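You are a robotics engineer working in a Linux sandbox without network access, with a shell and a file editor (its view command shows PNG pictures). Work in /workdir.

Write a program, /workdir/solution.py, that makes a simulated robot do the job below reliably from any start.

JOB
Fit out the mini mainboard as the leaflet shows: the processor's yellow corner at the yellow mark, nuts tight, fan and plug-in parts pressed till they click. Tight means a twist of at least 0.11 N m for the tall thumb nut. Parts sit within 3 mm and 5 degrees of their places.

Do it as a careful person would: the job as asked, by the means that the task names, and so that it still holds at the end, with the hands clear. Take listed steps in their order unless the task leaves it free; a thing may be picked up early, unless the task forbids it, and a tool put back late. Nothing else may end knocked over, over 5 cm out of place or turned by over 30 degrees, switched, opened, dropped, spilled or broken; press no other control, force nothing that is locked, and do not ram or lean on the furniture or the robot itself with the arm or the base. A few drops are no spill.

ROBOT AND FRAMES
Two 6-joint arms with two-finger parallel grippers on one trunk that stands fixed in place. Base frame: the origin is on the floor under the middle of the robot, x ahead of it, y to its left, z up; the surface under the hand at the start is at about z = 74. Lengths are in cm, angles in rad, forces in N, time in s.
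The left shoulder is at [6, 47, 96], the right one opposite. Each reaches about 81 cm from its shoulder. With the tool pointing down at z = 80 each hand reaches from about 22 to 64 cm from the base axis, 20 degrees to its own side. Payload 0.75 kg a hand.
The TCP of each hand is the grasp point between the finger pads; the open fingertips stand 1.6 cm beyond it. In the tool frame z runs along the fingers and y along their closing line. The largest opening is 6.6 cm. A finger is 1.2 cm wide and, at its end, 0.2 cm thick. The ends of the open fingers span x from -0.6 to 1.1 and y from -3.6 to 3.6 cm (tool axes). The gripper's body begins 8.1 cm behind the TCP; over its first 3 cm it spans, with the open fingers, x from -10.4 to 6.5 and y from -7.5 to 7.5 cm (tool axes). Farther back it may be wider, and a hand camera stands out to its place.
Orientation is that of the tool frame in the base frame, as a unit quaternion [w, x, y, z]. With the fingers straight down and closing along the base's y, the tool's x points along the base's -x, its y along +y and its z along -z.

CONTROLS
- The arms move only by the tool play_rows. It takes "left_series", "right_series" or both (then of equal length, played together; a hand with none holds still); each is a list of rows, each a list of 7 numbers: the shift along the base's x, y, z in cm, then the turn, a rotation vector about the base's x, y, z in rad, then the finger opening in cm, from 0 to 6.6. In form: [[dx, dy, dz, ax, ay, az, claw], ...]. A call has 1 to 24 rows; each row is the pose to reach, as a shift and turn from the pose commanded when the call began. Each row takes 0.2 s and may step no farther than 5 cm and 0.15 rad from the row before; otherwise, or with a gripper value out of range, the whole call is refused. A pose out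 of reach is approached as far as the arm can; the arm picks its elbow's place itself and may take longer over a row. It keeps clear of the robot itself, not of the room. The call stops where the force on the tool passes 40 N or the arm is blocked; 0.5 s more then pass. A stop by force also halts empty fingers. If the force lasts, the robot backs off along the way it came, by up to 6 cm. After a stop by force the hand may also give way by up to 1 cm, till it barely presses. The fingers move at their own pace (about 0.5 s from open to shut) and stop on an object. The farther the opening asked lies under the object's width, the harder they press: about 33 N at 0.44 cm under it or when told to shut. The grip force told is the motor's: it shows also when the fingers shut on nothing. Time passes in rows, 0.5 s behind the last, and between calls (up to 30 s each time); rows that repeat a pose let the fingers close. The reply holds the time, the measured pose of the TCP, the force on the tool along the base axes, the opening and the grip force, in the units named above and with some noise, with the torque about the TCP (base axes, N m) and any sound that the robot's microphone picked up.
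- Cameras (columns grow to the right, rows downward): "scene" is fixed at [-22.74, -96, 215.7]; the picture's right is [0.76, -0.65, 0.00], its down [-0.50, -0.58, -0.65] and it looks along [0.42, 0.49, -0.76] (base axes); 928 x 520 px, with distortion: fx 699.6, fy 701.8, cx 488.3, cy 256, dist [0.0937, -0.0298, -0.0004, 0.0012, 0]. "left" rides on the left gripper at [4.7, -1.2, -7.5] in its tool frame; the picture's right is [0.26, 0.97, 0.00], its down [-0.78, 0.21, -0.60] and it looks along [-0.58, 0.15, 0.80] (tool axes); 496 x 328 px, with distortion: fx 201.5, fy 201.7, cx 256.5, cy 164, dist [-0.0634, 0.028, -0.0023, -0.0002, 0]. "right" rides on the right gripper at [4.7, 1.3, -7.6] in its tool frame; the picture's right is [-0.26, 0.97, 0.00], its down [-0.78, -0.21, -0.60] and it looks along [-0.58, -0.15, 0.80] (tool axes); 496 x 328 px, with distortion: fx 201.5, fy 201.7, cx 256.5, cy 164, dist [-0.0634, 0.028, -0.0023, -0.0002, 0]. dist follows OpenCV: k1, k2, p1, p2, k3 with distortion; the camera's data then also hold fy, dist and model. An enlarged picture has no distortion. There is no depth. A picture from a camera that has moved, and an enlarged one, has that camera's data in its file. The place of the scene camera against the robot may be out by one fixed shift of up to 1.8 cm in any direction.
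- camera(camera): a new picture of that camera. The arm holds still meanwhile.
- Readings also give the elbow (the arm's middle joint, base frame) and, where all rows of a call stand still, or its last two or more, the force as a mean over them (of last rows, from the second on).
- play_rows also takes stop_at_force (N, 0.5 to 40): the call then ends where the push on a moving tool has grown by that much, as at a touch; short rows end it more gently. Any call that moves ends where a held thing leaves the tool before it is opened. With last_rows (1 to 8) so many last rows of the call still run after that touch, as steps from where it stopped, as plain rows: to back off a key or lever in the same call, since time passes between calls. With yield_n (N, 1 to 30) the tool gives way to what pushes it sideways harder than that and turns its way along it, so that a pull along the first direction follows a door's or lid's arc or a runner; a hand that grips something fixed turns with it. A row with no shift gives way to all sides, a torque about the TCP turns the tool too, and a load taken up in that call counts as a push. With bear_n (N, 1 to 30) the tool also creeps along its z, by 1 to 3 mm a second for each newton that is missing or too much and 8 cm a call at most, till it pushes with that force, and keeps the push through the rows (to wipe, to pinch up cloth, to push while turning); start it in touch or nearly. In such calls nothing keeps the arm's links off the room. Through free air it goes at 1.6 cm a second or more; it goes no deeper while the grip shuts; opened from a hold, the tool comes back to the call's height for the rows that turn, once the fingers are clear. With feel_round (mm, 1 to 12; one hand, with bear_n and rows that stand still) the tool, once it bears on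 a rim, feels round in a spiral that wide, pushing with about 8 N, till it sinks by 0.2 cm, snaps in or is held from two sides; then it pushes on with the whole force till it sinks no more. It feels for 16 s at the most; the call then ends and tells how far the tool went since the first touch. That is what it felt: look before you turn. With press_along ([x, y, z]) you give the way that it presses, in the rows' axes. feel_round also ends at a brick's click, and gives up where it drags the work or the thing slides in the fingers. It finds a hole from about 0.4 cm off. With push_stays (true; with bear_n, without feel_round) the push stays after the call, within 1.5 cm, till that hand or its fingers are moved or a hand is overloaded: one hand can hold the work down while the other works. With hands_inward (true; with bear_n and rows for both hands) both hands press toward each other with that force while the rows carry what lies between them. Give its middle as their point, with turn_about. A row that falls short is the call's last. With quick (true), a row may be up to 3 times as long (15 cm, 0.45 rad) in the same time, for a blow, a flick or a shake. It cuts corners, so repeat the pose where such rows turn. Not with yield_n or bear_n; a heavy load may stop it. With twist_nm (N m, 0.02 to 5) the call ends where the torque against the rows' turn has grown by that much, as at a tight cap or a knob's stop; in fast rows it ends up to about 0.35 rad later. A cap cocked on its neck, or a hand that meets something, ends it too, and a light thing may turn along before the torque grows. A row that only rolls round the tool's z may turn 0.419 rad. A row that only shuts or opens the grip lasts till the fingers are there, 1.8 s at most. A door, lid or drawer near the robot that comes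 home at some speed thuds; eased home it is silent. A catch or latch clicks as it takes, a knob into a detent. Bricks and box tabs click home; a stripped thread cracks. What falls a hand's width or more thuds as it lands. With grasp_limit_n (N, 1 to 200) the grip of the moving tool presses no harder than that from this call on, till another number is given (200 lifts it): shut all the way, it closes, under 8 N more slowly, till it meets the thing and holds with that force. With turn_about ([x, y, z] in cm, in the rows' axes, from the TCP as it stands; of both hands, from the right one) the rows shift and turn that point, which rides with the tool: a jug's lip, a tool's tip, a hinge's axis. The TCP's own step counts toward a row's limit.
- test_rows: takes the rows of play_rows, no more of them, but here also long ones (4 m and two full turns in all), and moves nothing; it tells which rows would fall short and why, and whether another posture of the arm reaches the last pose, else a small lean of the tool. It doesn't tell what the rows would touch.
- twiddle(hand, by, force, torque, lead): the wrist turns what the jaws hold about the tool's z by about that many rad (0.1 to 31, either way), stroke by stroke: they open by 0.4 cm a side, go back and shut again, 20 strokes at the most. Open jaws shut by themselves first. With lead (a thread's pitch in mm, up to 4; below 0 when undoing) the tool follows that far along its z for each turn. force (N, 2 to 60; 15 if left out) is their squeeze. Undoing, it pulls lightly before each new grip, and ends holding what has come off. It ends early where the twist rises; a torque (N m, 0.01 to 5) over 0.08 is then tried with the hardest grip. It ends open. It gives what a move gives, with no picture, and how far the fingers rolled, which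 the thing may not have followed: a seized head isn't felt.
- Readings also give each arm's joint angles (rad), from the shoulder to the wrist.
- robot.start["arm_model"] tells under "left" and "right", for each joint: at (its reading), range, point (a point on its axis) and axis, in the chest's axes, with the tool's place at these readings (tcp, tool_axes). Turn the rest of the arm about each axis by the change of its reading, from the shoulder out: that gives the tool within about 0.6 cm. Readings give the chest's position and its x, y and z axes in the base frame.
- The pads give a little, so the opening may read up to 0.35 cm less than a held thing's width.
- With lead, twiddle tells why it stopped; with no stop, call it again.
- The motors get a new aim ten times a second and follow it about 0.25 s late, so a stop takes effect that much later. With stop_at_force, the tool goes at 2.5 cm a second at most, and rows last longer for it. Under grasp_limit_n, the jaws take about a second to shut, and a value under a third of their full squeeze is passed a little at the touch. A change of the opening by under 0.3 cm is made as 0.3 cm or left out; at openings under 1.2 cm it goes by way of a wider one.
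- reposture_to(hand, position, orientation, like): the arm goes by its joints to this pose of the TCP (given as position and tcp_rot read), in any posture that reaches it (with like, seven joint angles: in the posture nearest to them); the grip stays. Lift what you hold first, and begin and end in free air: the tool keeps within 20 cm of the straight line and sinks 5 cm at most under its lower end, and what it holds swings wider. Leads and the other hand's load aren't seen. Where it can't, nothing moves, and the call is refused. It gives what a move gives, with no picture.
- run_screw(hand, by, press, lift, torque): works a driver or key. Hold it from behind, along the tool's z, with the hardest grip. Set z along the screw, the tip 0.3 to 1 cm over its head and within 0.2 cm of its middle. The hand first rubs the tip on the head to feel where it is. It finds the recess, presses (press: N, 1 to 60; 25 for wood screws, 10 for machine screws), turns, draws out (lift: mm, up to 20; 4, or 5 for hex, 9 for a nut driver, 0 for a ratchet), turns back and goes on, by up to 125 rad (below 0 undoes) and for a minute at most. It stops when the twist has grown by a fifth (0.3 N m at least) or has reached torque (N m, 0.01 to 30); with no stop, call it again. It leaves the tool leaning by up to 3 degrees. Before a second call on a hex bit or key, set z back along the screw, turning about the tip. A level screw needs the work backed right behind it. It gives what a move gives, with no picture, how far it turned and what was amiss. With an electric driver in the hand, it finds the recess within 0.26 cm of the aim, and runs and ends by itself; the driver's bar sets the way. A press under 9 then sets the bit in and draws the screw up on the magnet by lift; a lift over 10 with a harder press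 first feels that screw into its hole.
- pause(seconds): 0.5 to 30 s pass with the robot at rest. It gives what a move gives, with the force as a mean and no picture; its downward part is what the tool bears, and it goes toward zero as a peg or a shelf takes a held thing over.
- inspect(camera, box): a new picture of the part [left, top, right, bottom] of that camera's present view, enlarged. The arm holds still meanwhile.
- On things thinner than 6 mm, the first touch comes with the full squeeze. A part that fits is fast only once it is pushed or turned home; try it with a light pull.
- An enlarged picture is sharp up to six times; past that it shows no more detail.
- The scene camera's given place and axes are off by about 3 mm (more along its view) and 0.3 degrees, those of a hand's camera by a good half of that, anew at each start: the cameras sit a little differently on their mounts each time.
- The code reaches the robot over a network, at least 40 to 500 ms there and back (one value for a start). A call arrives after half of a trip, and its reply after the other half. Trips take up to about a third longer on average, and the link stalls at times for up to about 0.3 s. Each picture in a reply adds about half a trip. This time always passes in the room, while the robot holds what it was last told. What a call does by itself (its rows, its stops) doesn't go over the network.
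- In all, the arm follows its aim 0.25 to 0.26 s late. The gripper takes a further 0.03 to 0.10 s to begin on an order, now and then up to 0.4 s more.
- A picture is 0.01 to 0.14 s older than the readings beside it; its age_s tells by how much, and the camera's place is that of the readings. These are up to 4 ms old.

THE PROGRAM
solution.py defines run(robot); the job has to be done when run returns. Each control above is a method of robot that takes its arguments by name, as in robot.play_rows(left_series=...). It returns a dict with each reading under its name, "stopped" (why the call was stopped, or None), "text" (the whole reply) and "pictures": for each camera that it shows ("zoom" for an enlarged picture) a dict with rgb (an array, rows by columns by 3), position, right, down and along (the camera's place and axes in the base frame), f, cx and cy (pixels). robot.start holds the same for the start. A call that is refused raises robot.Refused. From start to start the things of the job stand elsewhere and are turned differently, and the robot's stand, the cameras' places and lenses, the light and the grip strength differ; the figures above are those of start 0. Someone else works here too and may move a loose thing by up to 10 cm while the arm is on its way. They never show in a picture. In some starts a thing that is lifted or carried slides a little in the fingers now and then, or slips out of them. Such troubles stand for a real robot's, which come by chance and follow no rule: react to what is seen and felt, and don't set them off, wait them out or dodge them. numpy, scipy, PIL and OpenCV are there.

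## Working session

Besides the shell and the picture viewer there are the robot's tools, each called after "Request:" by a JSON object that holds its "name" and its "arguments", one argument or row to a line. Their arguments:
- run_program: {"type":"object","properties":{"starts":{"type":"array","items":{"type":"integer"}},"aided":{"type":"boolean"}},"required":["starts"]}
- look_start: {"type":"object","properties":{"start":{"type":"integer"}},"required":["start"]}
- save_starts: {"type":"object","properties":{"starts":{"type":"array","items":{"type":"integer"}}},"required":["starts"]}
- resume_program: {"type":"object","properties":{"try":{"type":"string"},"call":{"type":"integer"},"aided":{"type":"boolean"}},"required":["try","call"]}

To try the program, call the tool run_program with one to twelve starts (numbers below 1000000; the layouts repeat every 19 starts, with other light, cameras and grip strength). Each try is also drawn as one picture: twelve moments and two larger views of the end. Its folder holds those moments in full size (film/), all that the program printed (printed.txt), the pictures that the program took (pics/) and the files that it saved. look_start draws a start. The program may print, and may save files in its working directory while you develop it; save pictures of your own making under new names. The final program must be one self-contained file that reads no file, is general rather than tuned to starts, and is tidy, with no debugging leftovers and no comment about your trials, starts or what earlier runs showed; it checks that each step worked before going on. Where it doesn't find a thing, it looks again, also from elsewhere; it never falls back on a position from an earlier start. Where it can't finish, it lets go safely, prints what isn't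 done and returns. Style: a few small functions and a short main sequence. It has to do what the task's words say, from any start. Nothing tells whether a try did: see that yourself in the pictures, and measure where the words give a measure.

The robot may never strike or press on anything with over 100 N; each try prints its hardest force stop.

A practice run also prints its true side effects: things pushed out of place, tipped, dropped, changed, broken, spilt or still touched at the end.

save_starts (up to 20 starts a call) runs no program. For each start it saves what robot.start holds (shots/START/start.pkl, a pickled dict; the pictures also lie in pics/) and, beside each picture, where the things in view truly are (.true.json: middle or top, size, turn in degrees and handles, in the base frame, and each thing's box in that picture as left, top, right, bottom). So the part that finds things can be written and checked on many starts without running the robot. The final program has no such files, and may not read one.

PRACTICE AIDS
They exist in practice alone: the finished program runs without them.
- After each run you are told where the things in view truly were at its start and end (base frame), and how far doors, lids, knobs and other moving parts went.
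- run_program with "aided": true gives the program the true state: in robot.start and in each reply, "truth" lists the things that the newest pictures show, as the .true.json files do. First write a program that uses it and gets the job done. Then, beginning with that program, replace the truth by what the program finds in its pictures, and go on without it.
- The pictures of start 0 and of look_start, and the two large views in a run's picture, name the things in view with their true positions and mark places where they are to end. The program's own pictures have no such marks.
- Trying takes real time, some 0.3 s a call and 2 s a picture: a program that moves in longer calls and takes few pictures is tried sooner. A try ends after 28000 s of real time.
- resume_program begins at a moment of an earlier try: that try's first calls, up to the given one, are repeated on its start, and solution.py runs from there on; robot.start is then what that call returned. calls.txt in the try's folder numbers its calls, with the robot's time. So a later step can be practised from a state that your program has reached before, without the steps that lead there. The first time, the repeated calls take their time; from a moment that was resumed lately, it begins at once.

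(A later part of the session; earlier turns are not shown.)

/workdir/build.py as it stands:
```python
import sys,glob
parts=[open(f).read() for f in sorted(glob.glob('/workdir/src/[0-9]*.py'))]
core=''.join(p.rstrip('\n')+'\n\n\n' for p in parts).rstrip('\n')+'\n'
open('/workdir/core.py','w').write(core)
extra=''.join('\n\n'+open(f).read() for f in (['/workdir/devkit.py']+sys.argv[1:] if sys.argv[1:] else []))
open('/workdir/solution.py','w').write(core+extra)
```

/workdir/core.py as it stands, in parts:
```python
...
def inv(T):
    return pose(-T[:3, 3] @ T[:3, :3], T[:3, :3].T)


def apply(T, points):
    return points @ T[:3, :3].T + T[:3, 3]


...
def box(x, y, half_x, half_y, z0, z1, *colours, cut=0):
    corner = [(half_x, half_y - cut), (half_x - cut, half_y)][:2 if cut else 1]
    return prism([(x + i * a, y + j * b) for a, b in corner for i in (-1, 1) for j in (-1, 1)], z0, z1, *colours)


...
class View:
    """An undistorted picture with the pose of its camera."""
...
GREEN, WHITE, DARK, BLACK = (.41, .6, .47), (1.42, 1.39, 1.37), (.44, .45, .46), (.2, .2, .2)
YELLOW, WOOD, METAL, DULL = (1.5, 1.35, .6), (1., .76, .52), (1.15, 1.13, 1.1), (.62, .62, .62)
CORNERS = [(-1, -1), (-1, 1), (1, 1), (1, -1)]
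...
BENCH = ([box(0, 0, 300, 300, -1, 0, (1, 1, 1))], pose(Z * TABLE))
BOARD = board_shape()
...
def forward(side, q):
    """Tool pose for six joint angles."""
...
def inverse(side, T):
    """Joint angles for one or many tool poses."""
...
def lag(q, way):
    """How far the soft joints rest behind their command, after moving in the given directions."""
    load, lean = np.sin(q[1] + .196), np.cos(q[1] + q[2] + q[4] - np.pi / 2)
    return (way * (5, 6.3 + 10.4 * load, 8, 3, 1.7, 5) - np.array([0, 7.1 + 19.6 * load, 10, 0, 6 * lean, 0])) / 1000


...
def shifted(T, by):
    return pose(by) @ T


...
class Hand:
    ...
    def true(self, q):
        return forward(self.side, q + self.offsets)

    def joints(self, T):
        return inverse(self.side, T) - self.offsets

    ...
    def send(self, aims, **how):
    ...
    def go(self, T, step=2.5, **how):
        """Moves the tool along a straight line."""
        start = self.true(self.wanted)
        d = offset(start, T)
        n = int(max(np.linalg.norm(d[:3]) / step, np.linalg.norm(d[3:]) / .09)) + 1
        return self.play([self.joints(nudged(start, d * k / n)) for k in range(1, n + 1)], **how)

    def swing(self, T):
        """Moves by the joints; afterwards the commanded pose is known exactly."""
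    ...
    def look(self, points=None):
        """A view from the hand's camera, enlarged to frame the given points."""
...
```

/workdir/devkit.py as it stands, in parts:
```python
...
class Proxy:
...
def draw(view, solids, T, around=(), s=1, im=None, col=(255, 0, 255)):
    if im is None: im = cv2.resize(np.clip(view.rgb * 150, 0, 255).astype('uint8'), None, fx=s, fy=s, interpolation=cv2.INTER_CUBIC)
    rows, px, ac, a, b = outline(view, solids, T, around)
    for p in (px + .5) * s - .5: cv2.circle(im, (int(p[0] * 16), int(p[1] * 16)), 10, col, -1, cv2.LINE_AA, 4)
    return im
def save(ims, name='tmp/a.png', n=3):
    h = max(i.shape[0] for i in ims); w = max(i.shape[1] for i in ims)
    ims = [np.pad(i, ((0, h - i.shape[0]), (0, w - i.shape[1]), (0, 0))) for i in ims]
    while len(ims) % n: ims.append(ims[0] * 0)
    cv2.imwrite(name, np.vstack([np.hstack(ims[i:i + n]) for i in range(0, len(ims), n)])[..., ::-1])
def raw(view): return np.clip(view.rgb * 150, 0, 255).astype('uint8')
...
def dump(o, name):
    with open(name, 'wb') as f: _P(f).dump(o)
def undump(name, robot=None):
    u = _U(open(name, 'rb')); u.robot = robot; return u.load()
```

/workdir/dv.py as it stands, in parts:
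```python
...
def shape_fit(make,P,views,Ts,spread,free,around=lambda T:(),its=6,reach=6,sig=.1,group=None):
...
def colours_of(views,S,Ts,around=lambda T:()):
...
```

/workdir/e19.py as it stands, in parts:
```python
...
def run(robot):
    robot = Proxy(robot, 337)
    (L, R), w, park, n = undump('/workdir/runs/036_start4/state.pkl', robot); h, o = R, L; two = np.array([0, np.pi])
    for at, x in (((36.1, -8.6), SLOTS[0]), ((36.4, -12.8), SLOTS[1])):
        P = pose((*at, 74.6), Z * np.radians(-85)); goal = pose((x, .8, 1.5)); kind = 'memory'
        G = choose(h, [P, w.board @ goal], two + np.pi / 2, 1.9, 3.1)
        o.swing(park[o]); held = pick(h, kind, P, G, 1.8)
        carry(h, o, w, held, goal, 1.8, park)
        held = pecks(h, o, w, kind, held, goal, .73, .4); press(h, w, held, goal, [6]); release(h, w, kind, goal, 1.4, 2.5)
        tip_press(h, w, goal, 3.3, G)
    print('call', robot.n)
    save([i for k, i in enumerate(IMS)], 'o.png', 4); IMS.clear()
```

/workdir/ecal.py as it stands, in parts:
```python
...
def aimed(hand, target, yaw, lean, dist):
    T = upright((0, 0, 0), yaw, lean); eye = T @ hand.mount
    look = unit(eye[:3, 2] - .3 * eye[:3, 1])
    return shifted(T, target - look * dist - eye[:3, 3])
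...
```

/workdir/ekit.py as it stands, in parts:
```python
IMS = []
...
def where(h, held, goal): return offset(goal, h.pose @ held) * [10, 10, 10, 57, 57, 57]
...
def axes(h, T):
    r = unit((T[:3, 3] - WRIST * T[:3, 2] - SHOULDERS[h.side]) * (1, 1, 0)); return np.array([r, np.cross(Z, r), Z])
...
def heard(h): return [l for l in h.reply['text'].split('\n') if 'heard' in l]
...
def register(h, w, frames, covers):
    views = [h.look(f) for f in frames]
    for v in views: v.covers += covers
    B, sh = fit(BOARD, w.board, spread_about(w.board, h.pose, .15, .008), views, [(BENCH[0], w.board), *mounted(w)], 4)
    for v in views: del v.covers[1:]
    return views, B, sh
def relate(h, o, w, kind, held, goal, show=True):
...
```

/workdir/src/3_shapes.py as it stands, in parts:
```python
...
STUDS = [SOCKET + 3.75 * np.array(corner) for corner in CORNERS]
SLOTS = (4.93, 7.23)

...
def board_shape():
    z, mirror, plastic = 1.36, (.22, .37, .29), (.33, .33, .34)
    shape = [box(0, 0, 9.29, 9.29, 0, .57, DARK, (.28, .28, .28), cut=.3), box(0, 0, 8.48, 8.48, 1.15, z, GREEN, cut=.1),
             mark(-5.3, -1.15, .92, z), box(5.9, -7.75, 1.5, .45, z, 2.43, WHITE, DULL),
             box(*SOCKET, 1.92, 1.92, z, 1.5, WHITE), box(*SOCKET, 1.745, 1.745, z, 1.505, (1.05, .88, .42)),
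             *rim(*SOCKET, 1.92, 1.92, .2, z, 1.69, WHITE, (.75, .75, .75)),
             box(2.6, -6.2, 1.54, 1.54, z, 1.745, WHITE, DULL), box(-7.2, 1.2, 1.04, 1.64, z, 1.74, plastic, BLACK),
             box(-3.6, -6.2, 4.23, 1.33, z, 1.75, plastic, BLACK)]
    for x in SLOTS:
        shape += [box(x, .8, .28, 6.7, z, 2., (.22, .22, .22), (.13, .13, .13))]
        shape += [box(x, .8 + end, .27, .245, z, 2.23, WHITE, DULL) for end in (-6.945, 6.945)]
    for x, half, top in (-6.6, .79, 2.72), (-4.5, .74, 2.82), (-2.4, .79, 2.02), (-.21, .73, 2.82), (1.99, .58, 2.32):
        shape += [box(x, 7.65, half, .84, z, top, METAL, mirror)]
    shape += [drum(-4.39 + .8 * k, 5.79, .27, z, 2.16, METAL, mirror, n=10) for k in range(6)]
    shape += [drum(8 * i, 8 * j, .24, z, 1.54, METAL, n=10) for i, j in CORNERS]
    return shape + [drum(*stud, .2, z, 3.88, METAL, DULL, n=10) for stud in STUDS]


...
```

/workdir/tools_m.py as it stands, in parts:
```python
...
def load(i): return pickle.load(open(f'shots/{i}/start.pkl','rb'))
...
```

```bash
cd /workdir && cat runs/037_start4/printed.txt | head -22 | cut -c1-150
```

```text
grasp (np.float64(1.5707963267948966), 0)
seen 0.88 [-0.07 -0.49 -0.01 -0.   -0.   -0.52]
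settle (array([ 0.03, -0.06,  0.04]), 0)
width 0.58 33.2
held 0.74 moved [0.01 0.05 0.02] [-0.02  0.25 -0.48]
relate [0.87 0.66 0.63] board [-0.06  0.18 -0.03] held [-0.27  0.01  0.03] [-0.11 -0.27  0.16]
  peck 0 [-2.44  0.15  9.95] [0.36 1.27 4.73] [-0.12 -0.11 -0.14] [-8.76  0.65  4.9 ] []
  peck 7 [-3.39  0.3  10.87] [1.41 1.37 9.29] [-0.03  0.22  0.2 ] [-10.65   1.48   8.6 ] []
  peck 6 [-0.23 -0.15 11.53] [1.42 0.99 9.13] [0.1  0.   0.07] [-11.11   1.76   8.9 ] []
relate [0.79 0.66 0.59] board [ 0.04 -0.14 -0.  ] held [ 0.24 -0.01  0.35] [0.28 3.6  0.77]
  peck 3 [-1.76 -0.07 10.02] [0.24 1.12 6.12] [-0.26 -0.11  0.01] [-7.27  0.64  4.5 ] []
  peck 4 [-1.6   0.28 10.44] [0.58 1.66 6.12] [-0.16  0.02  0.03] [-8.49  1.12  6.  ] []
  peck 3 [-0.33  0.52 11.82] [-0.3   0.71  6.04] [-0.25 -0.22  0.  ] [-9.52  1.35  5.6 ] []
relate [0.81 0.66 0.57] board [-0.04 -0.09  0.09] held [ 0.05 -0.02 -0.05] [0.22 0.09 0.26]
  peck 2 [-0.31  0.04 11.01] [1.86 1.49 5.  ] [-0.14  0.11  0.1 ] [-7.76 -0.22  5.4 ] []
  peck 0 [-1.39  0.41 10.15] [0.89 1.05 5.54] [ 0.1   0.02 -0.01] [-7.92  2.02  5.6 ] []
FAILED
  press 6 [-2.25 -0.19  5.21  0.09  0.14 -0.  ] [-1.4  -1.14  5.2 ] [] [ -0.01 -10.02   1.56   1.14   0.57   0.5 ] [ 0.25 -2.77 -1.11 -0.09  0.19 -0.0
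tip 0 [-0.59  0.16 -6.02 -0.01  0.01  0.02]
  press 8 [-2.3  -4.39 -9.94] [-3.8 -4.   0.6] [] [ -0.62 -14.21  -7.31   1.48  -3.01  -0.56] 
  press 14 [ -5.94  -8.71 -24.45] [3.8 1.8 8.1] [] [ -0.04 -10.29   5.96   1.43  -4.84   0.39] 
  press 20 [ -5.93  -8.52 -24.75] [-1.3 -2.4 20. ] [] [-0.1  27.15 20.5   3.15 -6.38 -0.03] 
```

View /workdir/runs/037_start4/o.png

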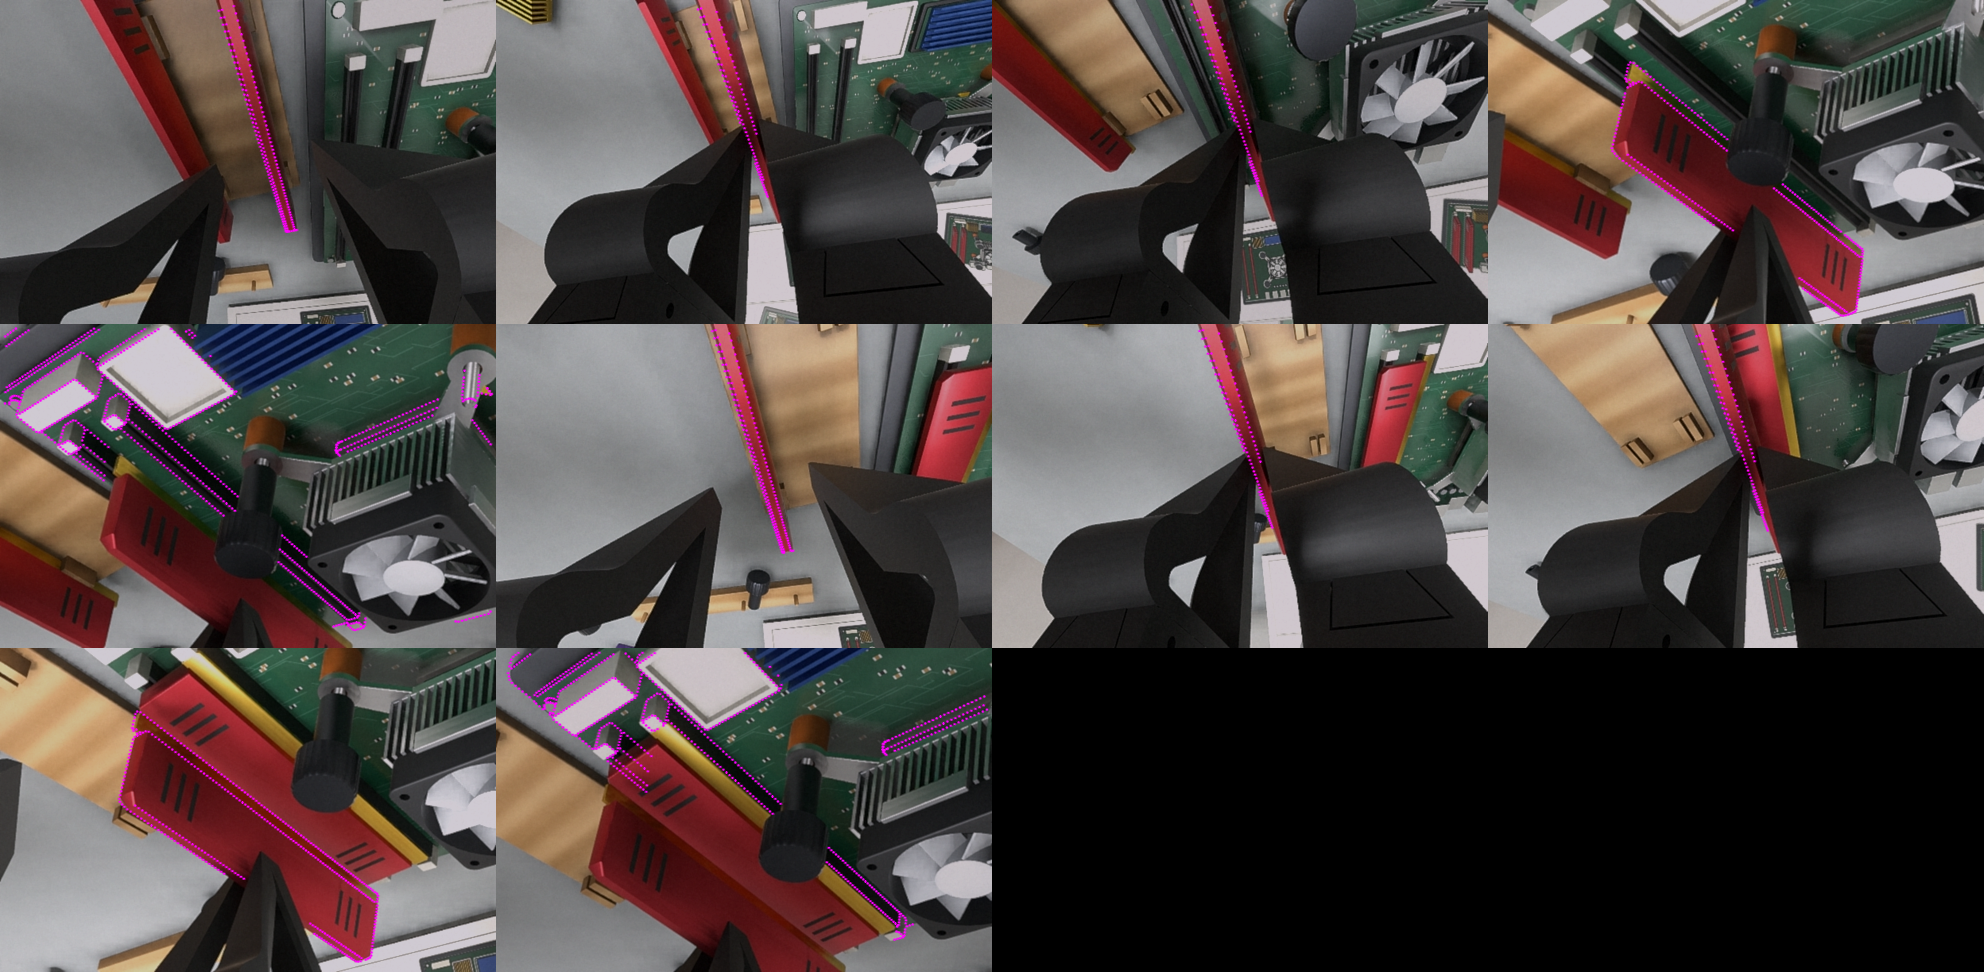

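```bash
cd /workdir && cat > e20.py <<'EOF'
def run(robot):
    robot = Proxy(robot, 337)
    (L, R), w, park, n = undump('/workdir/runs/036_start4/state.pkl', robot); h, o = R, L; V = []
    for spot, yaw, lean, dist in (((6.1, -6, 2), 0, .0, 13), ((6.1, -6, 2), 0, .5, 14), ((6.1, 7.6, 2), 1.2, .3, 14), ((7.2, .8, 2), 1.4, .2, 14)):
        at = apply(w.board, np.array(spot)); T = aimed(h, at, yaw, lean, dist); T[2, 3] = max(T[2, 3], 82); h.swing(T)
        views, B, sh = register(h, w, [apply(w.board, np.array(spot) + np.array([[i * 6, j * 6, 0] for i, j in CORNERS]))], []); w.board = B
        v = h.look(apply(B, np.array(spot) + np.array([[i * 1.5, j * 1.5, 0] for i, j in CORNERS]))); V.append((B, v)); IMS.extend([np.clip(raw(v).astype(float) ** .6 * 10, 0, 255).astype('uint8'), draw(v, BOARD, B)])
    at = np.array([30.5, -12.5, 75.5])
    for yaw in (.6, 1.5):
        h.swing(aimed(h, at, yaw, .1, 16)); v = h.look(at + np.array([[i * 2, j * 2, 0] for i, j in CORNERS])); IMS.append(raw(v))
    save(IMS, 'o.png', 4); dump(V, 'v.pkl')
EOF
python3 build.py ecal.py ekit.py e20.py
```

```text
(no output)
```

Request:
{"name": "resume_program", "arguments": {
  "try": "036_start4",
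  "call": 337,
  "aided": true
}}

```text
start 4: the program ran to its end; ended at 452 s after 16 calls; force stops 0; side effects: none; picture: runs/038_start4/film.png
truly, at the start (base frame, cm): green mainboard middle [40.8, 2.9, 76.0], turned -92.0 degrees; processor middle [30.9, 19.0, 75.7], turned -93.0 degrees; low cooler middle [46.3, 20.5, 75.5], turned -86.0 degrees; orange spacer middle [46.1, 35.7, 74.6], turned -87.0 degrees; orange spacer middle [36.5, 41.0, 74.6], turned -29.0 degrees; orange spacer middle [60.6, 30.0, 74.6], turned 125.0 degrees; orange spacer middle [38.3, 16.4, 74.6], turned -101.0 degrees; tall thumb nut middle [46.2, -10.0, 75.0], turned -21.0 degrees; tall thumb nut middle [49.3, -15.5, 75.3], turned 130.0 degrees; tall thumb nut middle [68.8, -22.3, 75.0], turned -33.0 degrees; tall thumb nut middle [50.5, -32.6, 75.0], turned 174.0 degrees; red memory module middle [35.7, -9.8, 76.2], turned -92.0 degrees; red memory module middle [35.6, -14.0, 76.2], turned -92.0 degrees; small fan middle [37.3, 34.9, 74.6], turned -148.0 degrees; blue drive middle [33.8, -25.6, 74.6], turned -75.0 degrees; gold heat sink middle [28.1, -21.5, 74.8], turned -44.0 degrees
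truly, at the end (base frame, cm): green mainboard middle [40.8, 2.9, 76.0], turned -92.0 degrees; processor middle [42.1, 5.1, 75.8], turned -92.0 degrees; low cooler middle [42.0, 5.1, 77.7], turned -92.0 degrees; orange spacer middle [38.4, 9.0, 76.0], turned -92.0 degrees; orange spacer middle [60.6, 30.0, 74.6], turned 125.0 degrees; orange spacer middle [38.1, 1.4, 76.0], turned -100.0 degrees; tall thumb nut middle [38.2, 1.4, 78.8], turned 167.0 degrees; tall thumb nut middle [49.3, -15.5, 75.3], turned 130.0 degrees; tall thumb nut middle [68.8, -22.3, 75.0], turned -33.0 degrees; tall thumb nut middle [50.5, -32.6, 75.0], turned 174.0 degrees; red memory module middle [36.1, -8.6, 76.2], turned -85.0 degrees; red memory module middle [36.4, -12.8, 76.2], turned -85.0 degrees; small fan middle [42.0, 5.1, 79.6], turned -92.0 degrees; blue drive middle [34.7, 6.7, 76.1], turned -92.0 degrees; purple radio module middle [59.0, -33.1, 74.7], turned 135.0 degrees; memory rest middle [36.3, -10.7, 74.6], turned -85.0 degrees
```

View /workdir/runs/038_start4/o.png

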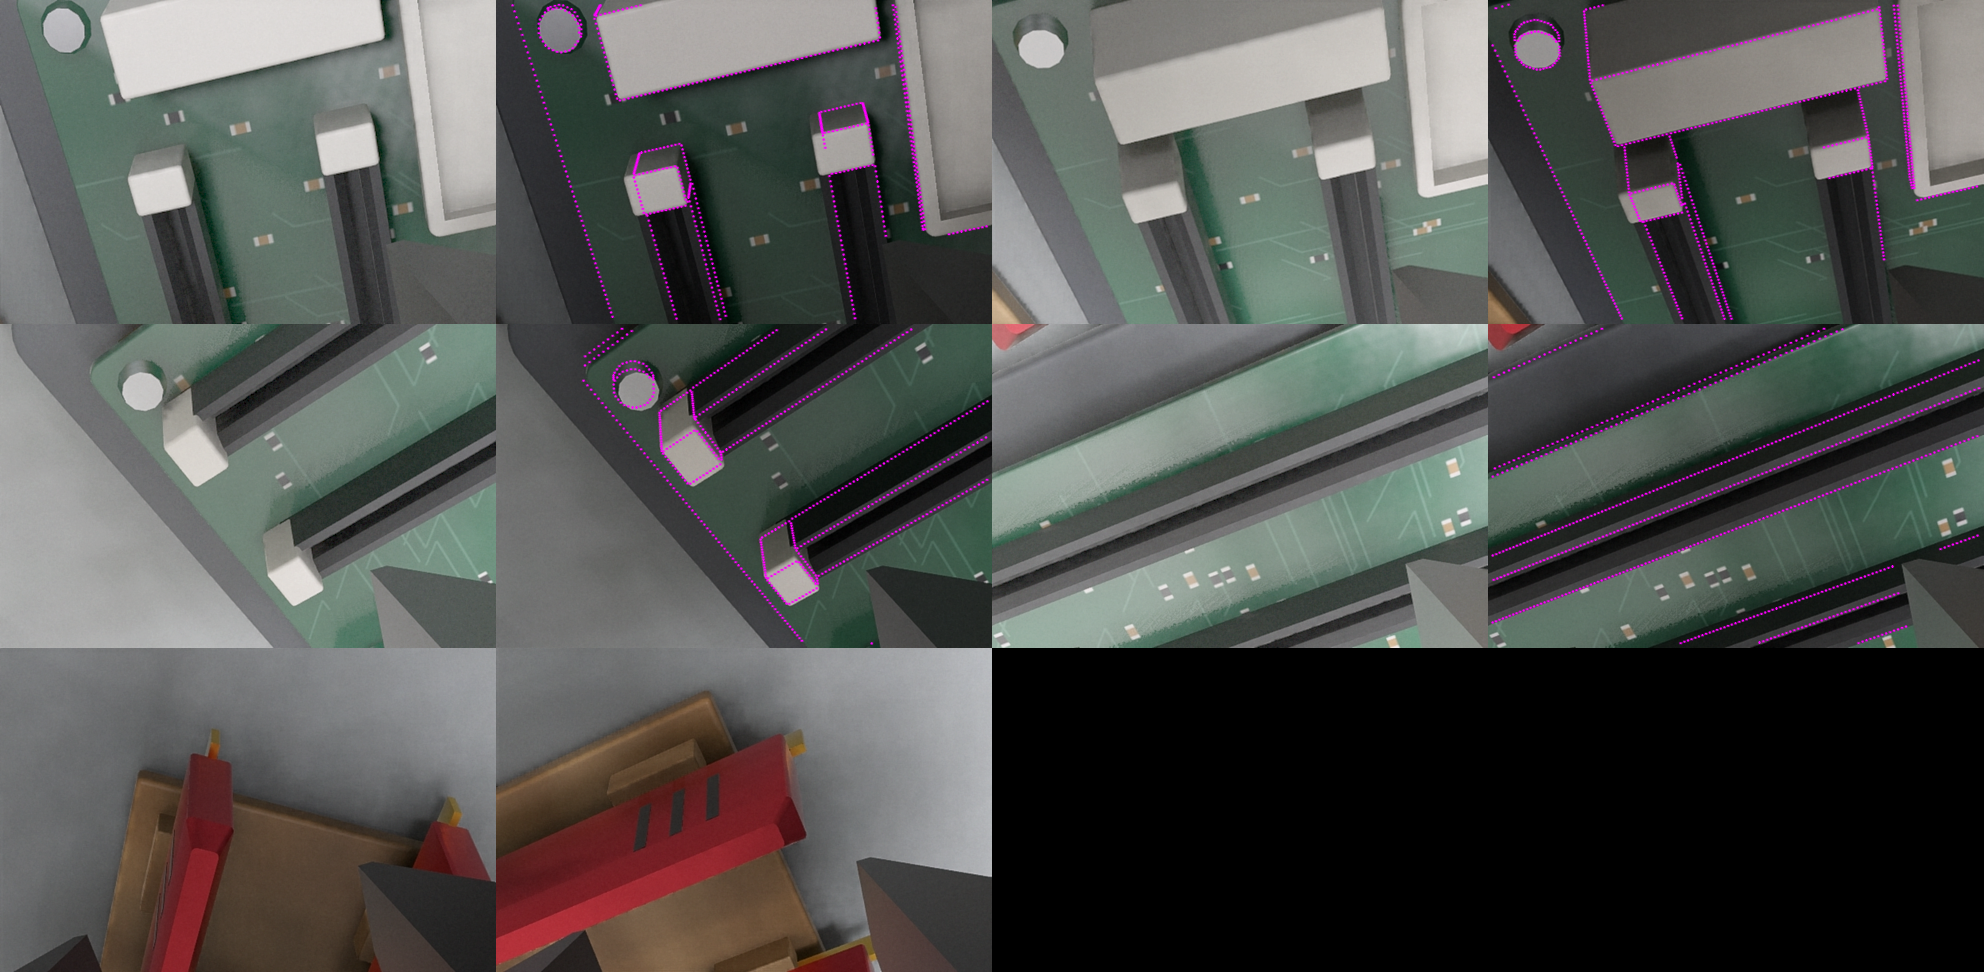

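```bash
cd /workdir && cat dv.py | sed -n 1,55p | cut -c1-220; cat t10.py | cut -c1-250
```

```text
from vis import *
import pickle
def campose(p):
    R=np.array([p['right'],p['down'],p['along']]).T; u,_,vt=np.linalg.svd(R)
    return pose(p['position'],u@vt)
def white_of(rgb):
    a=rgb.reshape(-1,3).astype(float); s=(a.max(1)-a.min(1))/(a.max(1)+1); m=(s<.2)&(a.max(1)>90)&(a.max(1)<200)
    return np.median(a[m],0) if m.sum()>500 else np.array([150.,155,150])
def mkview(p,white=None): return View(p,campose(p),white_of(p['rgb']) if white is None else white)
def draw(view,solids,T,around=(),s=2,im=None,col=(255,0,255)):
    if im is None: im=cv2.resize(np.clip(view.rgb*150,0,255).astype('uint8'),None,fx=s,fy=s,interpolation=cv2.INTER_CUBIC)
    rows,px,ac,a,b=outline(view,solids,T,around)
    for p in (px+.5)*s-.5: cv2.circle(im,(int(p[0]*16),int(p[1]*16)),14,col,-1,cv2.LINE_AA,4)
    return im
def save(ims,name='tmp/a.png',n=2):
    h=max(i.shape[0] for i in ims); w=max(i.shape[1] for i in ims)
    ims=[np.pad(i,((0,h-i.shape[0]),(0,w-i.shape[1]),(0,0))) for i in ims]
    while len(ims)%n: ims.append(ims[0]*0)
    cv2.imwrite(name,np.vstack([np.hstack(ims[i:i+n]) for i in range(0,len(ims),n)])[...,::-1])
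def shape_fit(make,P,views,Ts,spread,free,around=lambda T:(),its=6,reach=6,sig=.1,group=None):
    "joint fit of shape parameters and per-view poses"
    P=dict(P); P0=dict(P)
    for it in range(its):
        nf=len(free); N=nf+6*len(views); G=group or list(range(len(views)))
        if group is None: S=make(P); D=[make({**P,k:P[k]+1e-3}) for k in free]
        blocks=[]
        for i,(v,T) in enumerate(zip(views,Ts)):
            if group: S=make(P,i); D=[make({**P,k:P[k]+1e-3},i) for k in free]
            rows,px,ac,a,b=outline(v,S,T,around(T)); i=G[i]
            if len(rows)<10: continue
            sc,sl=edge_scores(v,px,ac,a,b,reach); place,worth=peaks(sc,sl,reach)
            J=np.zeros((len(rows),N)); J[:,nf+6*i:nf+6*i+6]=motion(v,T,rows[:,:3],ac)*spread
            k,e0,e1=rows[:,6:9].astype(int).T; off=np.cumsum([0]+[len(s.corners) for s in S])[k]
            for j,d in enumerate(D):
                C=np.vstack([s.corners for s in d]); p=C[off+e0]+rows[:,9:]*(C[off+e1]-C[off+e0])
                J[:,j]=((v.project(apply(T,p))-px)*ac).sum(1)*1e3*sig
            blocks.append((J,place,worth))
        J,place,worth=map(np.vstack,zip(*blocks)); move=np.zeros(N); st=np.r_[[(P[k]-P0[k])/sig for k in free],np.zeros(N-nf)]
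        for tol in np.array([4,3,2,1.5,1])*(1 if it<its-2 else .5):
            miss=place-(J@move)[:,None]; w=worth/(1+(miss/tol)**2)**2; best=np.arange(len(J)),w.argmax(1); w,miss=w[best],miss[best]
            H=J.T@(J*w[:,None])+np.eye(N); move+=np.linalg.solve(H,J.T@(w*miss)-move-st)
        for j,k in enumerate(free): P[k]+=move[j]*sig
        Ts=[nudged(T,move[nf+6*i:nf+6*i+6]*spread) for i,T in zip(G,Ts)]
    sd=np.sqrt(np.diag(np.linalg.inv(H)))[:nf]*sig
    print('inl',np.mean(abs(miss)<1).round(2),' '.join(f'{k}={P[k]:.3f}'+('?' if s>.02 else '') for k,s in zip(free,sd)))
    return P,Ts
def colours_of(views,S,Ts,around=lambda T:()):
    acc={}
    for v,T in zip(views,Ts):
        g=np.stack(np.meshgrid(np.arange(4,v.size[0]-4,3),np.arange(4,v.size[1]-4,3)),-1).reshape(-1,2).astype(float)
        far,c,n=trace(v,g,[(S,T),*around(T),*v.covers]); ok=np.isfinite(c[:,0]); seen=v.rgb[g[:,1].astype(int),g[:,0].astype(int)]
        for k in np.unique(c[ok].round(2),axis=0):
            m=ok&(abs(c.round(2)-k).max(1)<1e-6)
            if m.sum()>10: acc.setdefault(tuple(map(float,k)),[]).append(np.median(seen[m],0))
    for k,v in acc.items(): print(k,len(v),np.median(v,0).round(2),np.std(v,0).round(2))
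exec(open('core.py').read()); exec(open('devkit.py').read()); exec(open('ecal.py').read())
hands,board,park,n,S=undump('runs/021_start4/cal.pkl')
def trial(ex):
    def place(x): return nudged(board,np.r_[x[0],x[1],0,0,0,x[2]])
    def misfit(x):
        p=x[3:].reshape(2,-1); rows=[x[:3]/(5,5,.2),(p[:,:6]/.04).ravel(),p[:,6:].ravel()]
        for h,q,seen in S:
            o=p[hands.index(h)]; e=o[6:]*ex
            qq=q+o[:6]+np.r_[0,e[6]*np.sin(q[1]+.196),e[7]*np.cos(q[1]+q[2]-np.pi/2),0,e[8]*np.cos(q[1]+q[2]+q[4]-np.pi/2),0]+e[9:15]*q
            tool=nudged(forward(h.side,qq),e[:6])
            rows.append(offset(tool,place(x)@inv(seen))/(.06,.06,.06,.004,.004,.004))
        return np.concatenate(rows)
    x=least_squares(misfit,np.zeros(3+42),loss='soft_l1',f_scale=3).x
    r=misfit(x)[45:].reshape(-1,6)*[.6,.6,.6,4,4,4]; p=x[3:].reshape(2,-1)
    print(place(x)[:2,3],np.sqrt((r[:8]**2).mean(0)),np.sqrt((r[8:]**2).mean(0)))
    for o in p: print('    ',np.degrees(o[:6]),(o[6:]*ex*np.r_[[1]*3,[57]*12])[ex>0])
    return r
z=np.zeros(15)
print(trial(z))
for idx,s in (([0,1,2],.3),([3,4,5],.02),([6,7,8],.03),([9,10,11,12,13,14],.02)):
    e=z.copy(); e[idx]=s; trial(e)
print(np.array([q for h,q,s in S]))
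import json,glob
print('=====')
S2=[];ims=[]
for f in sorted(glob.glob(f'runs/021_start4/pics/*zoom.png'))[:30]:
    p=json.load(open(f[:-3]+'json')); p['rgb']=cv2.imread(f)[...,::-1]
    for h,q,seen in S:
        if abs(inverse(h.side,camera_pose(p)@inv(h.given_mount))-q).max()<1e-3:
            v=View(p,h.true(q)@h.mount,h.white); v.covers=[(finger_shape(6.6,.06,None),h.true(q))]
            B,sh=fit(BOARD,board,spread_about(board,h.true(q),.3,.015),[v],[(BENCH[0],board)],rounds=5)
            print(f[-12:],round(sh,2),p.get('age_s'),offset(h.true(q)@seen,B)*[10,10,10,1000,1000,1000]); S2.append((h,q,inv(h.true(q))@B))
S=S2; print(trial(z)[8:])
```

```bash
cd /workdir && cat > t11.py <<'EOF'
exec(open('core.py').read()); exec(open('devkit.py').read())
src=open('dv.py').read(); exec(src[src.index('def shape_fit'):])
import glob, json
V=undump('runs/038_start4/v.pkl'); (L,R),w,park,n=None,None,None,None if 0 else None
class W: pass
(L,R),w,park,n=undump('runs/036_start4/state.pkl')
views=[];Ts=[];group=[]
files=sorted(glob.glob('runs/038_start4/pics/*zoom.png'))[-10:-2]
for k,f in enumerate(files):
    p=json.load(open(f[:-3]+'json')); p['rgb']=cv2.imread(f)[...,::-1]
    B,v0=V[k//2]; v=View(p,v0.T,R.white); v.covers=v0.covers; views.append(v); group.append(k//2)
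Ts=[V[g][0] for g in group]
rest=[s for s in BOARD if not (abs(s.middle[0]-4.93)<.01 or abs(s.middle[0]-7.23)<.01)]
def make(P,i=0):
    S=list(rest)
    for x in (P['x1'],P['x2']):
        S+=[box(x+s*(P['hw']+P['gap'])/2,P['y'],(P['hw']-P['gap'])/2,P['len'],1.36,P['top'],(.27,.27,.27),(.1,.1,.1)) for s in (-1,1)]
        S+=[box(x,P['y'],P['gap'],P['len'],1.36,1.5,(.07,.07,.07))]
        S+=[box(x,P['y']+s*(P['len']+P['tl']),P['tw'],P['tl'],1.36,P['tt'],WHITE,DULL) for s in (-1,1)]
    return S
P=dict(x1=4.95,x2=7.26,hw=.3,gap=.11,y=.8,len=6.7,top=2.0,tl=.245,tw=.3,tt=2.23)
ar=lambda T:[(BENCH[0],T),*[(S,T@g) for S,g in w.mounted]]
P,Ts=shape_fit(make,P,views,Ts,np.array([.1,.1,.1,.005,.005,.005]),list(P),ar,8,8,group=group)
colours_of(views,make(P),Ts,ar)
save([draw(v,make(P),T,ar(T),im=np.clip(raw(v).astype(float)**.6*10,0,255).astype('uint8')) for v,T in zip(views,Ts)][1::2],n=2)
EOF
python3 t11.py
```

```text
Traceback (most recent call last):
  File "/workdir/t11.py", line 4, in <module>
    V=undump('runs/038_start4/v.pkl'); (L,R),w,park,n=None,None,None,None if 0 else None
                                       ^^^^^
TypeError: cannot unpack non-iterable NoneType object
```

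View /workdir/tmp/a.png

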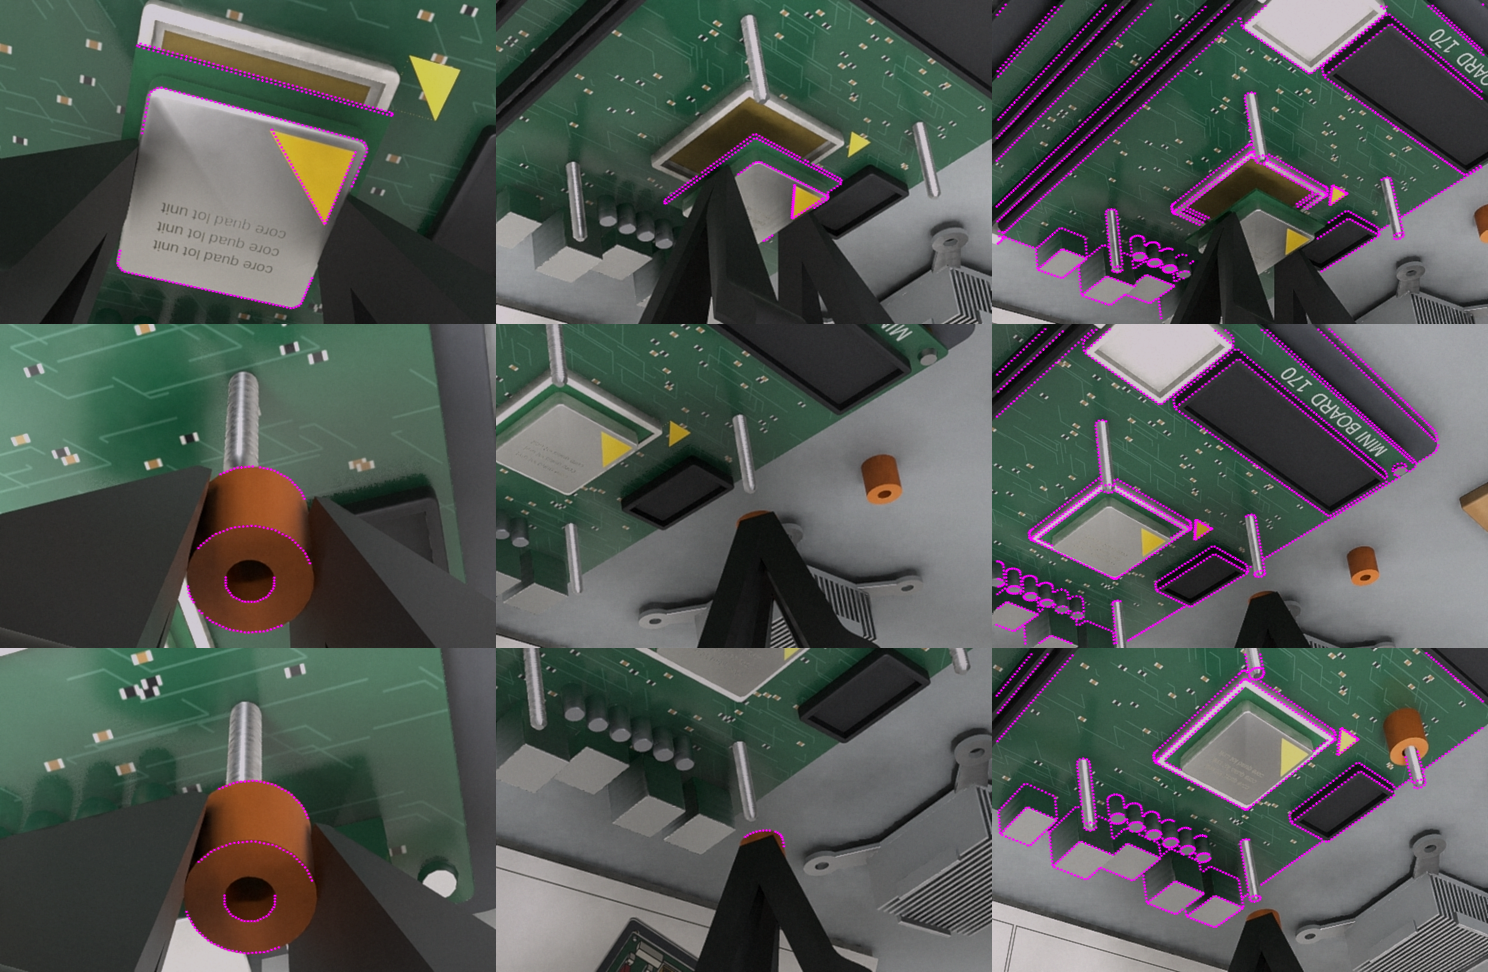

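```bash
cd /workdir && sed -i 's/; (L,R),w,park,n=None,None,None,None if 0 else None//' t11.py && python3 t11.py
```

```text
inl 0.82 x1=4.996 x2=7.294 hw=0.343 gap=0.217 y=0.788 len=6.694 top=2.014 tl=0.247 tw=0.336 tt=2.243
(0.07, 0.07, 0.07) 8 [0.11 0.12 0.12] [0.05 0.05 0.05]
(0.1, 0.1, 0.1) 8 [0.12 0.15 0.13] [0.04 0.05 0.04]
(0.1, 0.2, 0.48) 1 [0.23 0.38 0.71] [0. 0. 0.]
(0.15, 0.27, 0.55) 2 [0.06 0.15 0.36] [0.02 0.01 0.02]
(0.18, 0.28, 0.23) 2 [0.22 0.33 0.29] [0.01 0.02 0.02]
(0.2, 0.2, 0.2) 3 [0.11 0.13 0.12] [0.05 0.06 0.05]
(0.2, 0.3, 0.55) 2 [0.11 0.19 0.29] [0.06 0.07 0.07]
(0.27, 0.27, 0.27) 8 [0.32 0.33 0.33] [0.06 0.06 0.06]
(0.28, 0.28, 0.28) 5 [0.44 0.46 0.47] [0.14 0.14 0.15]
(0.29, 0.42, 0.33) 6 [0.22 0.29 0.25] [0.11 0.13 0.12]
(0.33, 0.33, 0.34) 2 [0.31 0.31 0.32] [0.07 0.07 0.07]
(0.38, 0.55, 0.96) 2 [0.35 0.5  0.81] [0.04 0.06 0.11]
(0.41, 0.6, 0.47) 8 [0.35 0.49 0.41] [0.07 0.07 0.07]
(0.44, 0.45, 0.46) 8 [0.37 0.37 0.39] [0.09 0.09 0.1 ]
(0.62, 0.62, 0.62) 7 [0.47 0.47 0.44] [0.17 0.17 0.17]
(0.8, 0.45, 0.25) 4 [0.44 0.29 0.12] [0.1  0.05 0.08]
(1.0, 1.0, 1.0) 8 [0.73 0.73 0.73] [0.13 0.15 0.15]
(1.42, 1.39, 1.37) 7 [1.11 1.08 1.05] [0.19 0.18 0.2 ]
(0.8, 0.79, 0.77) 3 [0.33 0.35 0.34] [0.13 0.11 0.12]
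(1.15, 1.13, 1.1) 6 [0.9 0.9 0.9] [0.17 0.16 0.17]
(0.13, 0.2, 0.16) 1 [0.07 0.12 0.14] [0. 0. 0.]
(0.38, 0.63, 0.46) 1 [0.14 0.17 0.13] [0. 0. 0.]
(0.45, 0.6, 0.5) 1 [0.11 0.16 0.11] [0. 0. 0.]
(0.55, 0.55, 0.55) 3 [0.34 0.44 0.38] [0.06 0.09 0.07]
(0.75, 0.75, 0.75) 3 [0.22 0.24 0.21] [0.05 0.05 0.05]
(0.63, 0.63, 0.63) 2 [0.38 0.39 0.36] [0.07 0.06 0.06]
(0.22, 0.37, 0.29) 2 [0.24 0.3  0.26] [0.01 0.02 0.01]
(0.81, 0.79, 0.77) 1 [0.37 0.42 0.37] [0. 0. 0.]
(0.25, 0.25, 0.26) 1 [0.17 0.18 0.18] [0. 0. 0.]
(0.38, 0.38, 0.39) 1 [0.35 0.35 0.37] [0. 0. 0.]
(1.25, 1.25, 1.25) 1 [1.38 1.33 1.37] [0. 0. 0.]
```

```bash
cd /workdir && python3 - <<'EOF'
s=open('src/3_shapes.py').read()
s=s.replace("SLOTS = (4.93, 7.23)","SLOTS = (5., 7.3)")
s=s.replace("box(x, .8, .28, 6.7, z, 2., (.22, .22, .22), (.13, .13, .13))","box(x, .8, .34, 6.7, z, 2.01, (.3, .3, .3), (.13, .13, .13))")
s=s.replace("box(x, .8 + end, .27, .245, z, 2.23, WHITE, DULL)","box(x, .8 + end, .335, .245, z, 2.24, WHITE, DULL)")
open('src/3_shapes.py','w').write(s)
EOF
cat >> ekit.py <<'EOF'
def command(h): return inverse(h.side, h.aim)
def drive(h, qs): return h.send([forward(h.side, q) for q in qs])
def slopes(h, held):
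    T = h.pose @ held
    return np.array([np.r_[U[:3, 3] - T[:3, 3], Rotation.from_matrix(U[:3, :3] @ T[:3, :3].T).as_rotvec()[2]] for U in (h.true(h.q + d) @ held for d in np.eye(6) * 1e-5)]).T * 1e5
def steer(h, held, G):
    T = h.pose @ held; e = np.r_[G[:3, 3] - T[:3, 3], Rotation.from_matrix(G[:3, :3] @ T[:3, :3].T).as_rotvec()[2]]
    d = np.zeros(6); d[[1, 3, 4, 5]] = np.linalg.solve(slopes(h, held)[:, [1, 3, 4, 5]], e); return d
WR = np.array([0, 0, 0, 1, 1, 1.])
def fine(h, held, G, reach, tol=.02, tries=6):
    bias = np.zeros(6)
    for k in range(tries):
        d = steer(h, held, G) * WR; e = slopes(h, held) @ d; print('     fine', k, e[:2] * 10, round(e[3] * reach * 10, 2), d[3:] * 1000)
        if max(np.linalg.norm(e[:2]), abs(e[3]) * reach) < tol: break
        if k: bias += .7 * d
        q = h.q + d; c = np.where(WR, q + lag(q, WR) + bias, command(h))
        drive(h, [c - WR * .02 * f for f in (1, 1, .66, .33, 0)])
def pecks2(h, o, w, kind, held, goal, top, inside, reach, tries=4):
    for k in range(tries):
        if k % 2 == 0:
            if k: h.wanted = h.q; h.go(shifted(w.board @ goal @ inv(held), Z * (top + 1)))
            held = relate(h, o, w, kind, held, goal, k == 0)
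        G = w.board @ goal; T = G @ inv(held); A = axes(h, T); rimG = shifted(G, Z * (inside + .1))
        err = lambda: where(h, held, G)
        q = h.joints(rimG @ inv(held)); q[1] -= (top - inside + .4) / -slopes(h, held)[2, 1]
        h.wanted = h.q; h.go(h.true(q), .5); fine(h, held, rimG, reach); a = err()
        c = command(h); q = h.q + steer(h, held, shifted(rimG, -Z * .3)); end = c.copy(); end[1] = q[1] + lag(q, np.ones(6))[1]; c[1] = h.q[1] + lag(q, np.ones(6))[1]
        drive(h, [c + (end - c) * f for f in (.25, .5, .75, 1)]); print('  peck', a, err(), A @ h.force, heard(h))
        if err()[2] < inside * 10: return held
    print('FAILED'); return held
EOF
sed -i 's/pecks(h, o, w, kind, held, goal, .73, .4)/pecks2(h, o, w, kind, held, goal, .74, .4, 6.6)/' e19.py
python3 build.py ecal.py ekit.py e19.py
```

```text
(no output)
```

Request:
{"name": "resume_program", "arguments": {
  "try": "036_start4",
  "call": 337,
  "aided": true
}}

```text
start 4: the program ran to its end; ended at 638 s after 148 calls; force stops 2, the hardest at 43 N; side effects: none; picture: runs/039_start4/film.png
truly, at the start (base frame, cm): green mainboard middle [40.8, 2.9, 76.0], turned -92.0 degrees; processor middle [30.9, 19.0, 75.7], turned -93.0 degrees; low cooler middle [46.3, 20.5, 75.5], turned -86.0 degrees; orange spacer middle [46.1, 35.7, 74.6], turned -87.0 degrees; orange spacer middle [36.5, 41.0, 74.6], turned -29.0 degrees; orange spacer middle [60.6, 30.0, 74.6], turned 125.0 degrees; orange spacer middle [38.3, 16.4, 74.6], turned -101.0 degrees; tall thumb nut middle [46.2, -10.0, 75.0], turned -21.0 degrees; tall thumb nut middle [49.3, -15.5, 75.3], turned 130.0 degrees; tall thumb nut middle [68.8, -22.3, 75.0], turned -33.0 degrees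; tall thumb nut middle [50.5, -32.6, 75.0], turned 174.0 degrees; red memory module middle [35.7, -9.8, 76.2], turned -92.0 degrees; red memory module middle [35.6, -14.0, 76.2], turned -92.0 degrees; small fan middle [37.3, 34.9, 74.6], turned -148.0 degrees; blue drive middle [33.8, -25.6, 74.6], turned -75.0 degrees; gold heat sink middle [28.1, -21.5, 74.8], turned -44.0 degrees
truly, at the end (base frame, cm): green mainboard middle [40.8, 2.9, 76.0], turned -92.0 degrees; low cooler middle [42.0, 5.1, 77.7], turned -92.0 degrees; orange spacer middle [38.4, 8.9, 76.0], turned -92.0 degrees; orange spacer middle [60.6, 30.0, 74.6], turned 125.0 degrees; orange spacer middle [38.2, 1.4, 76.0], turned -100.0 degrees; tall thumb nut middle [38.2, 1.4, 78.8], turned 167.0 degrees; tall thumb nut middle [49.3, -15.5, 75.3], turned 130.0 degrees; tall thumb nut middle [68.8, -22.3, 75.0], turned -33.0 degrees; tall thumb nut middle [50.5, -32.6, 75.0], turned 174.0 degrees; red memory module middle [41.5, -3.1, 76.4], turned -179.0 degrees; red memory module middle [41.5, -7.3, 74.7], turned 88.0 degrees; small fan middle [42.0, 5.1, 79.6], turned -92.0 degrees; blue drive middle [34.7, 6.7, 76.1], turned -92.0 degrees; gold heat sink middle [28.1, -21.5, 74.8], turned -44.0 degrees; purple radio module middle [59.0, -33.1, 74.7], turned 135.0 degrees; memory rest middle [35.9, -11.9, 74.6], turned -92.0 degrees
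2.88]
     fine 3 [-1.35 -0.96] 0.09 [ 2.45  6.66 -2.75]
     fine 4 [0.67 0.  ] -0.01 [-2.52 -1.68  1.24]
     fine 5 [-0.27  1.42] 0.15 [ 4.94 -4.23 -3.71]
  peck [-1.15  1.69 12.1   1.07  0.27 -0.1 ] [-1.67  1.68 11.9   1.08  0.28 -0.33] [-1.71 -0.59 10.1 ] []
     fine 0 [-0.13  0.71] -0.02 [ 2.46 -2.08 -0.53]
     fine 1 [-2.6  -2.35] -0.05 [ 3.15 14.61 -1.29]
     fine 2 [0.93 0.76] -0.11 [-1.34 -4.91  2.46]
     fine 3 [0.64 1.18] 0.02 [ 0.93 -5.63 -0.28]
     fine 4 [-0.59 -0.7 ] 0.12 [ 0.29  3.84 -2.19]
     fine 5 [0.36 0.32] 0.15 [-0.43 -2.06 -2.07]
  peck [-2.42  1.86 15.27  0.24  0.65 -0.02] [-1.43  0.78 11.69  0.03  0.43 -0.24] [-5.03  0.23  8.2 ] []
relate [0.78 0.69 0.63] board [ 0.03 -0.02  0.01] held [-0.01 -0.01 -0.03] [-0.1   0.14 -0.3 ]
     fine 0 [-0.77  0.98] -0.4 [ 5.58 -1.26  4.03]
     fine 1 [-0.19 -1.2 ] -0.31 [-2.73  4.65  5.51]
     fine 2 [-0.64 -1.82] -0.57 [-2.72  8.02  9.15]
     fine 3 [-0.51 -0.86] -0.13 [-0.47  4.27  1.85]
     fine 4 [0.02 2.8 ] 0.72 [  7.67  -9.88 -12.96]
     fine 5 [-0.89  1.74] -0.11 [ 8.14 -3.72 -1.04]
  peck [-1.97  1.35 11.78  0.82  0.48 -0.34] [-2.23  1.05 11.56  0.7   0.6  -0.45] [-2.83 -1.09 10.7 ] []
     fine 0 [ 0.25 -0.47] 0.12 [-2.25  0.92 -1.08]
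     fine 1 [-2.24  0.09] 0.25 [ 8.73  5.31 -7.49]
     fine 2 [ 0.86 -1.21] -0.25 [-6.63  1.98  6.11]
     fine 3 [1.47 0.87] -0.2 [-3.08 -6.67  4.53]
     fine 4 [0.17 1.68] 0.19 [ 4.08 -6.2  -3.92]
     fine 5 [-0.5  -1.43] 0.0 [-2.1   6.12  0.33]
  peck [-3.57  2.3  15.27  0.32  0.98  0.11] [-2.4   1.32 11.7  -0.11  0.51 -0.04] [-7.4   0.02  9.2 ] []
FAILED
  press 6 [-2.51  1.41 11.8  -0.11  0.51 -0.04] [-1.79 -1.84  6.09] [] [ 0.02 -7.9  -1.5   1.45 -0.59  0.03] [ 0.08 -3.   -1.   -0.08  0.43  0.03] 
tip 0 [-0.11  0.57 -7.14 -0.05 -0.01  0.01]
  press 8 [-2.86 -1.54 -6.73] [-0.1  0.3  1.9] [] [ -0.81  -5.48 -12.55   0.87  10.41  -2.51] 
  press 14 [ -7.79  -7.29 -22.12] [1.1 0.5 1.4] [] [-0.17 -7.39 -5.37  1.81  0.59  0.21] 
  press 20 [-12.45 -12.82 -35.44] [ 1.4  0.6 12.2] [] [ 0.27 13.8  -3.54  1.96  5.89  1.01] 
  press 26 [-12.37 -12.82 -35.95] [ 2.1  1.2 29.8] [] [ 0.61 45.27 17.31  2.77  1.94 -0.77] 
  press 32 [-12.37 -12.72 -35.85] [ 0.2 -0.9 34. ] [] [-0.12 61.24 26.58  4.97 -2.24 -0.12] 
  press 38 [-11.78 -13.23 -34.58] [-0.5 -0.2  1.3] [] [0. 0. 0. 0. 0. 0.] stopped in row 3 (right hand): the force on the tool passed its limit at 41 N (the readings are from after the stop); the commanded pose is now the measured one
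call 485
```

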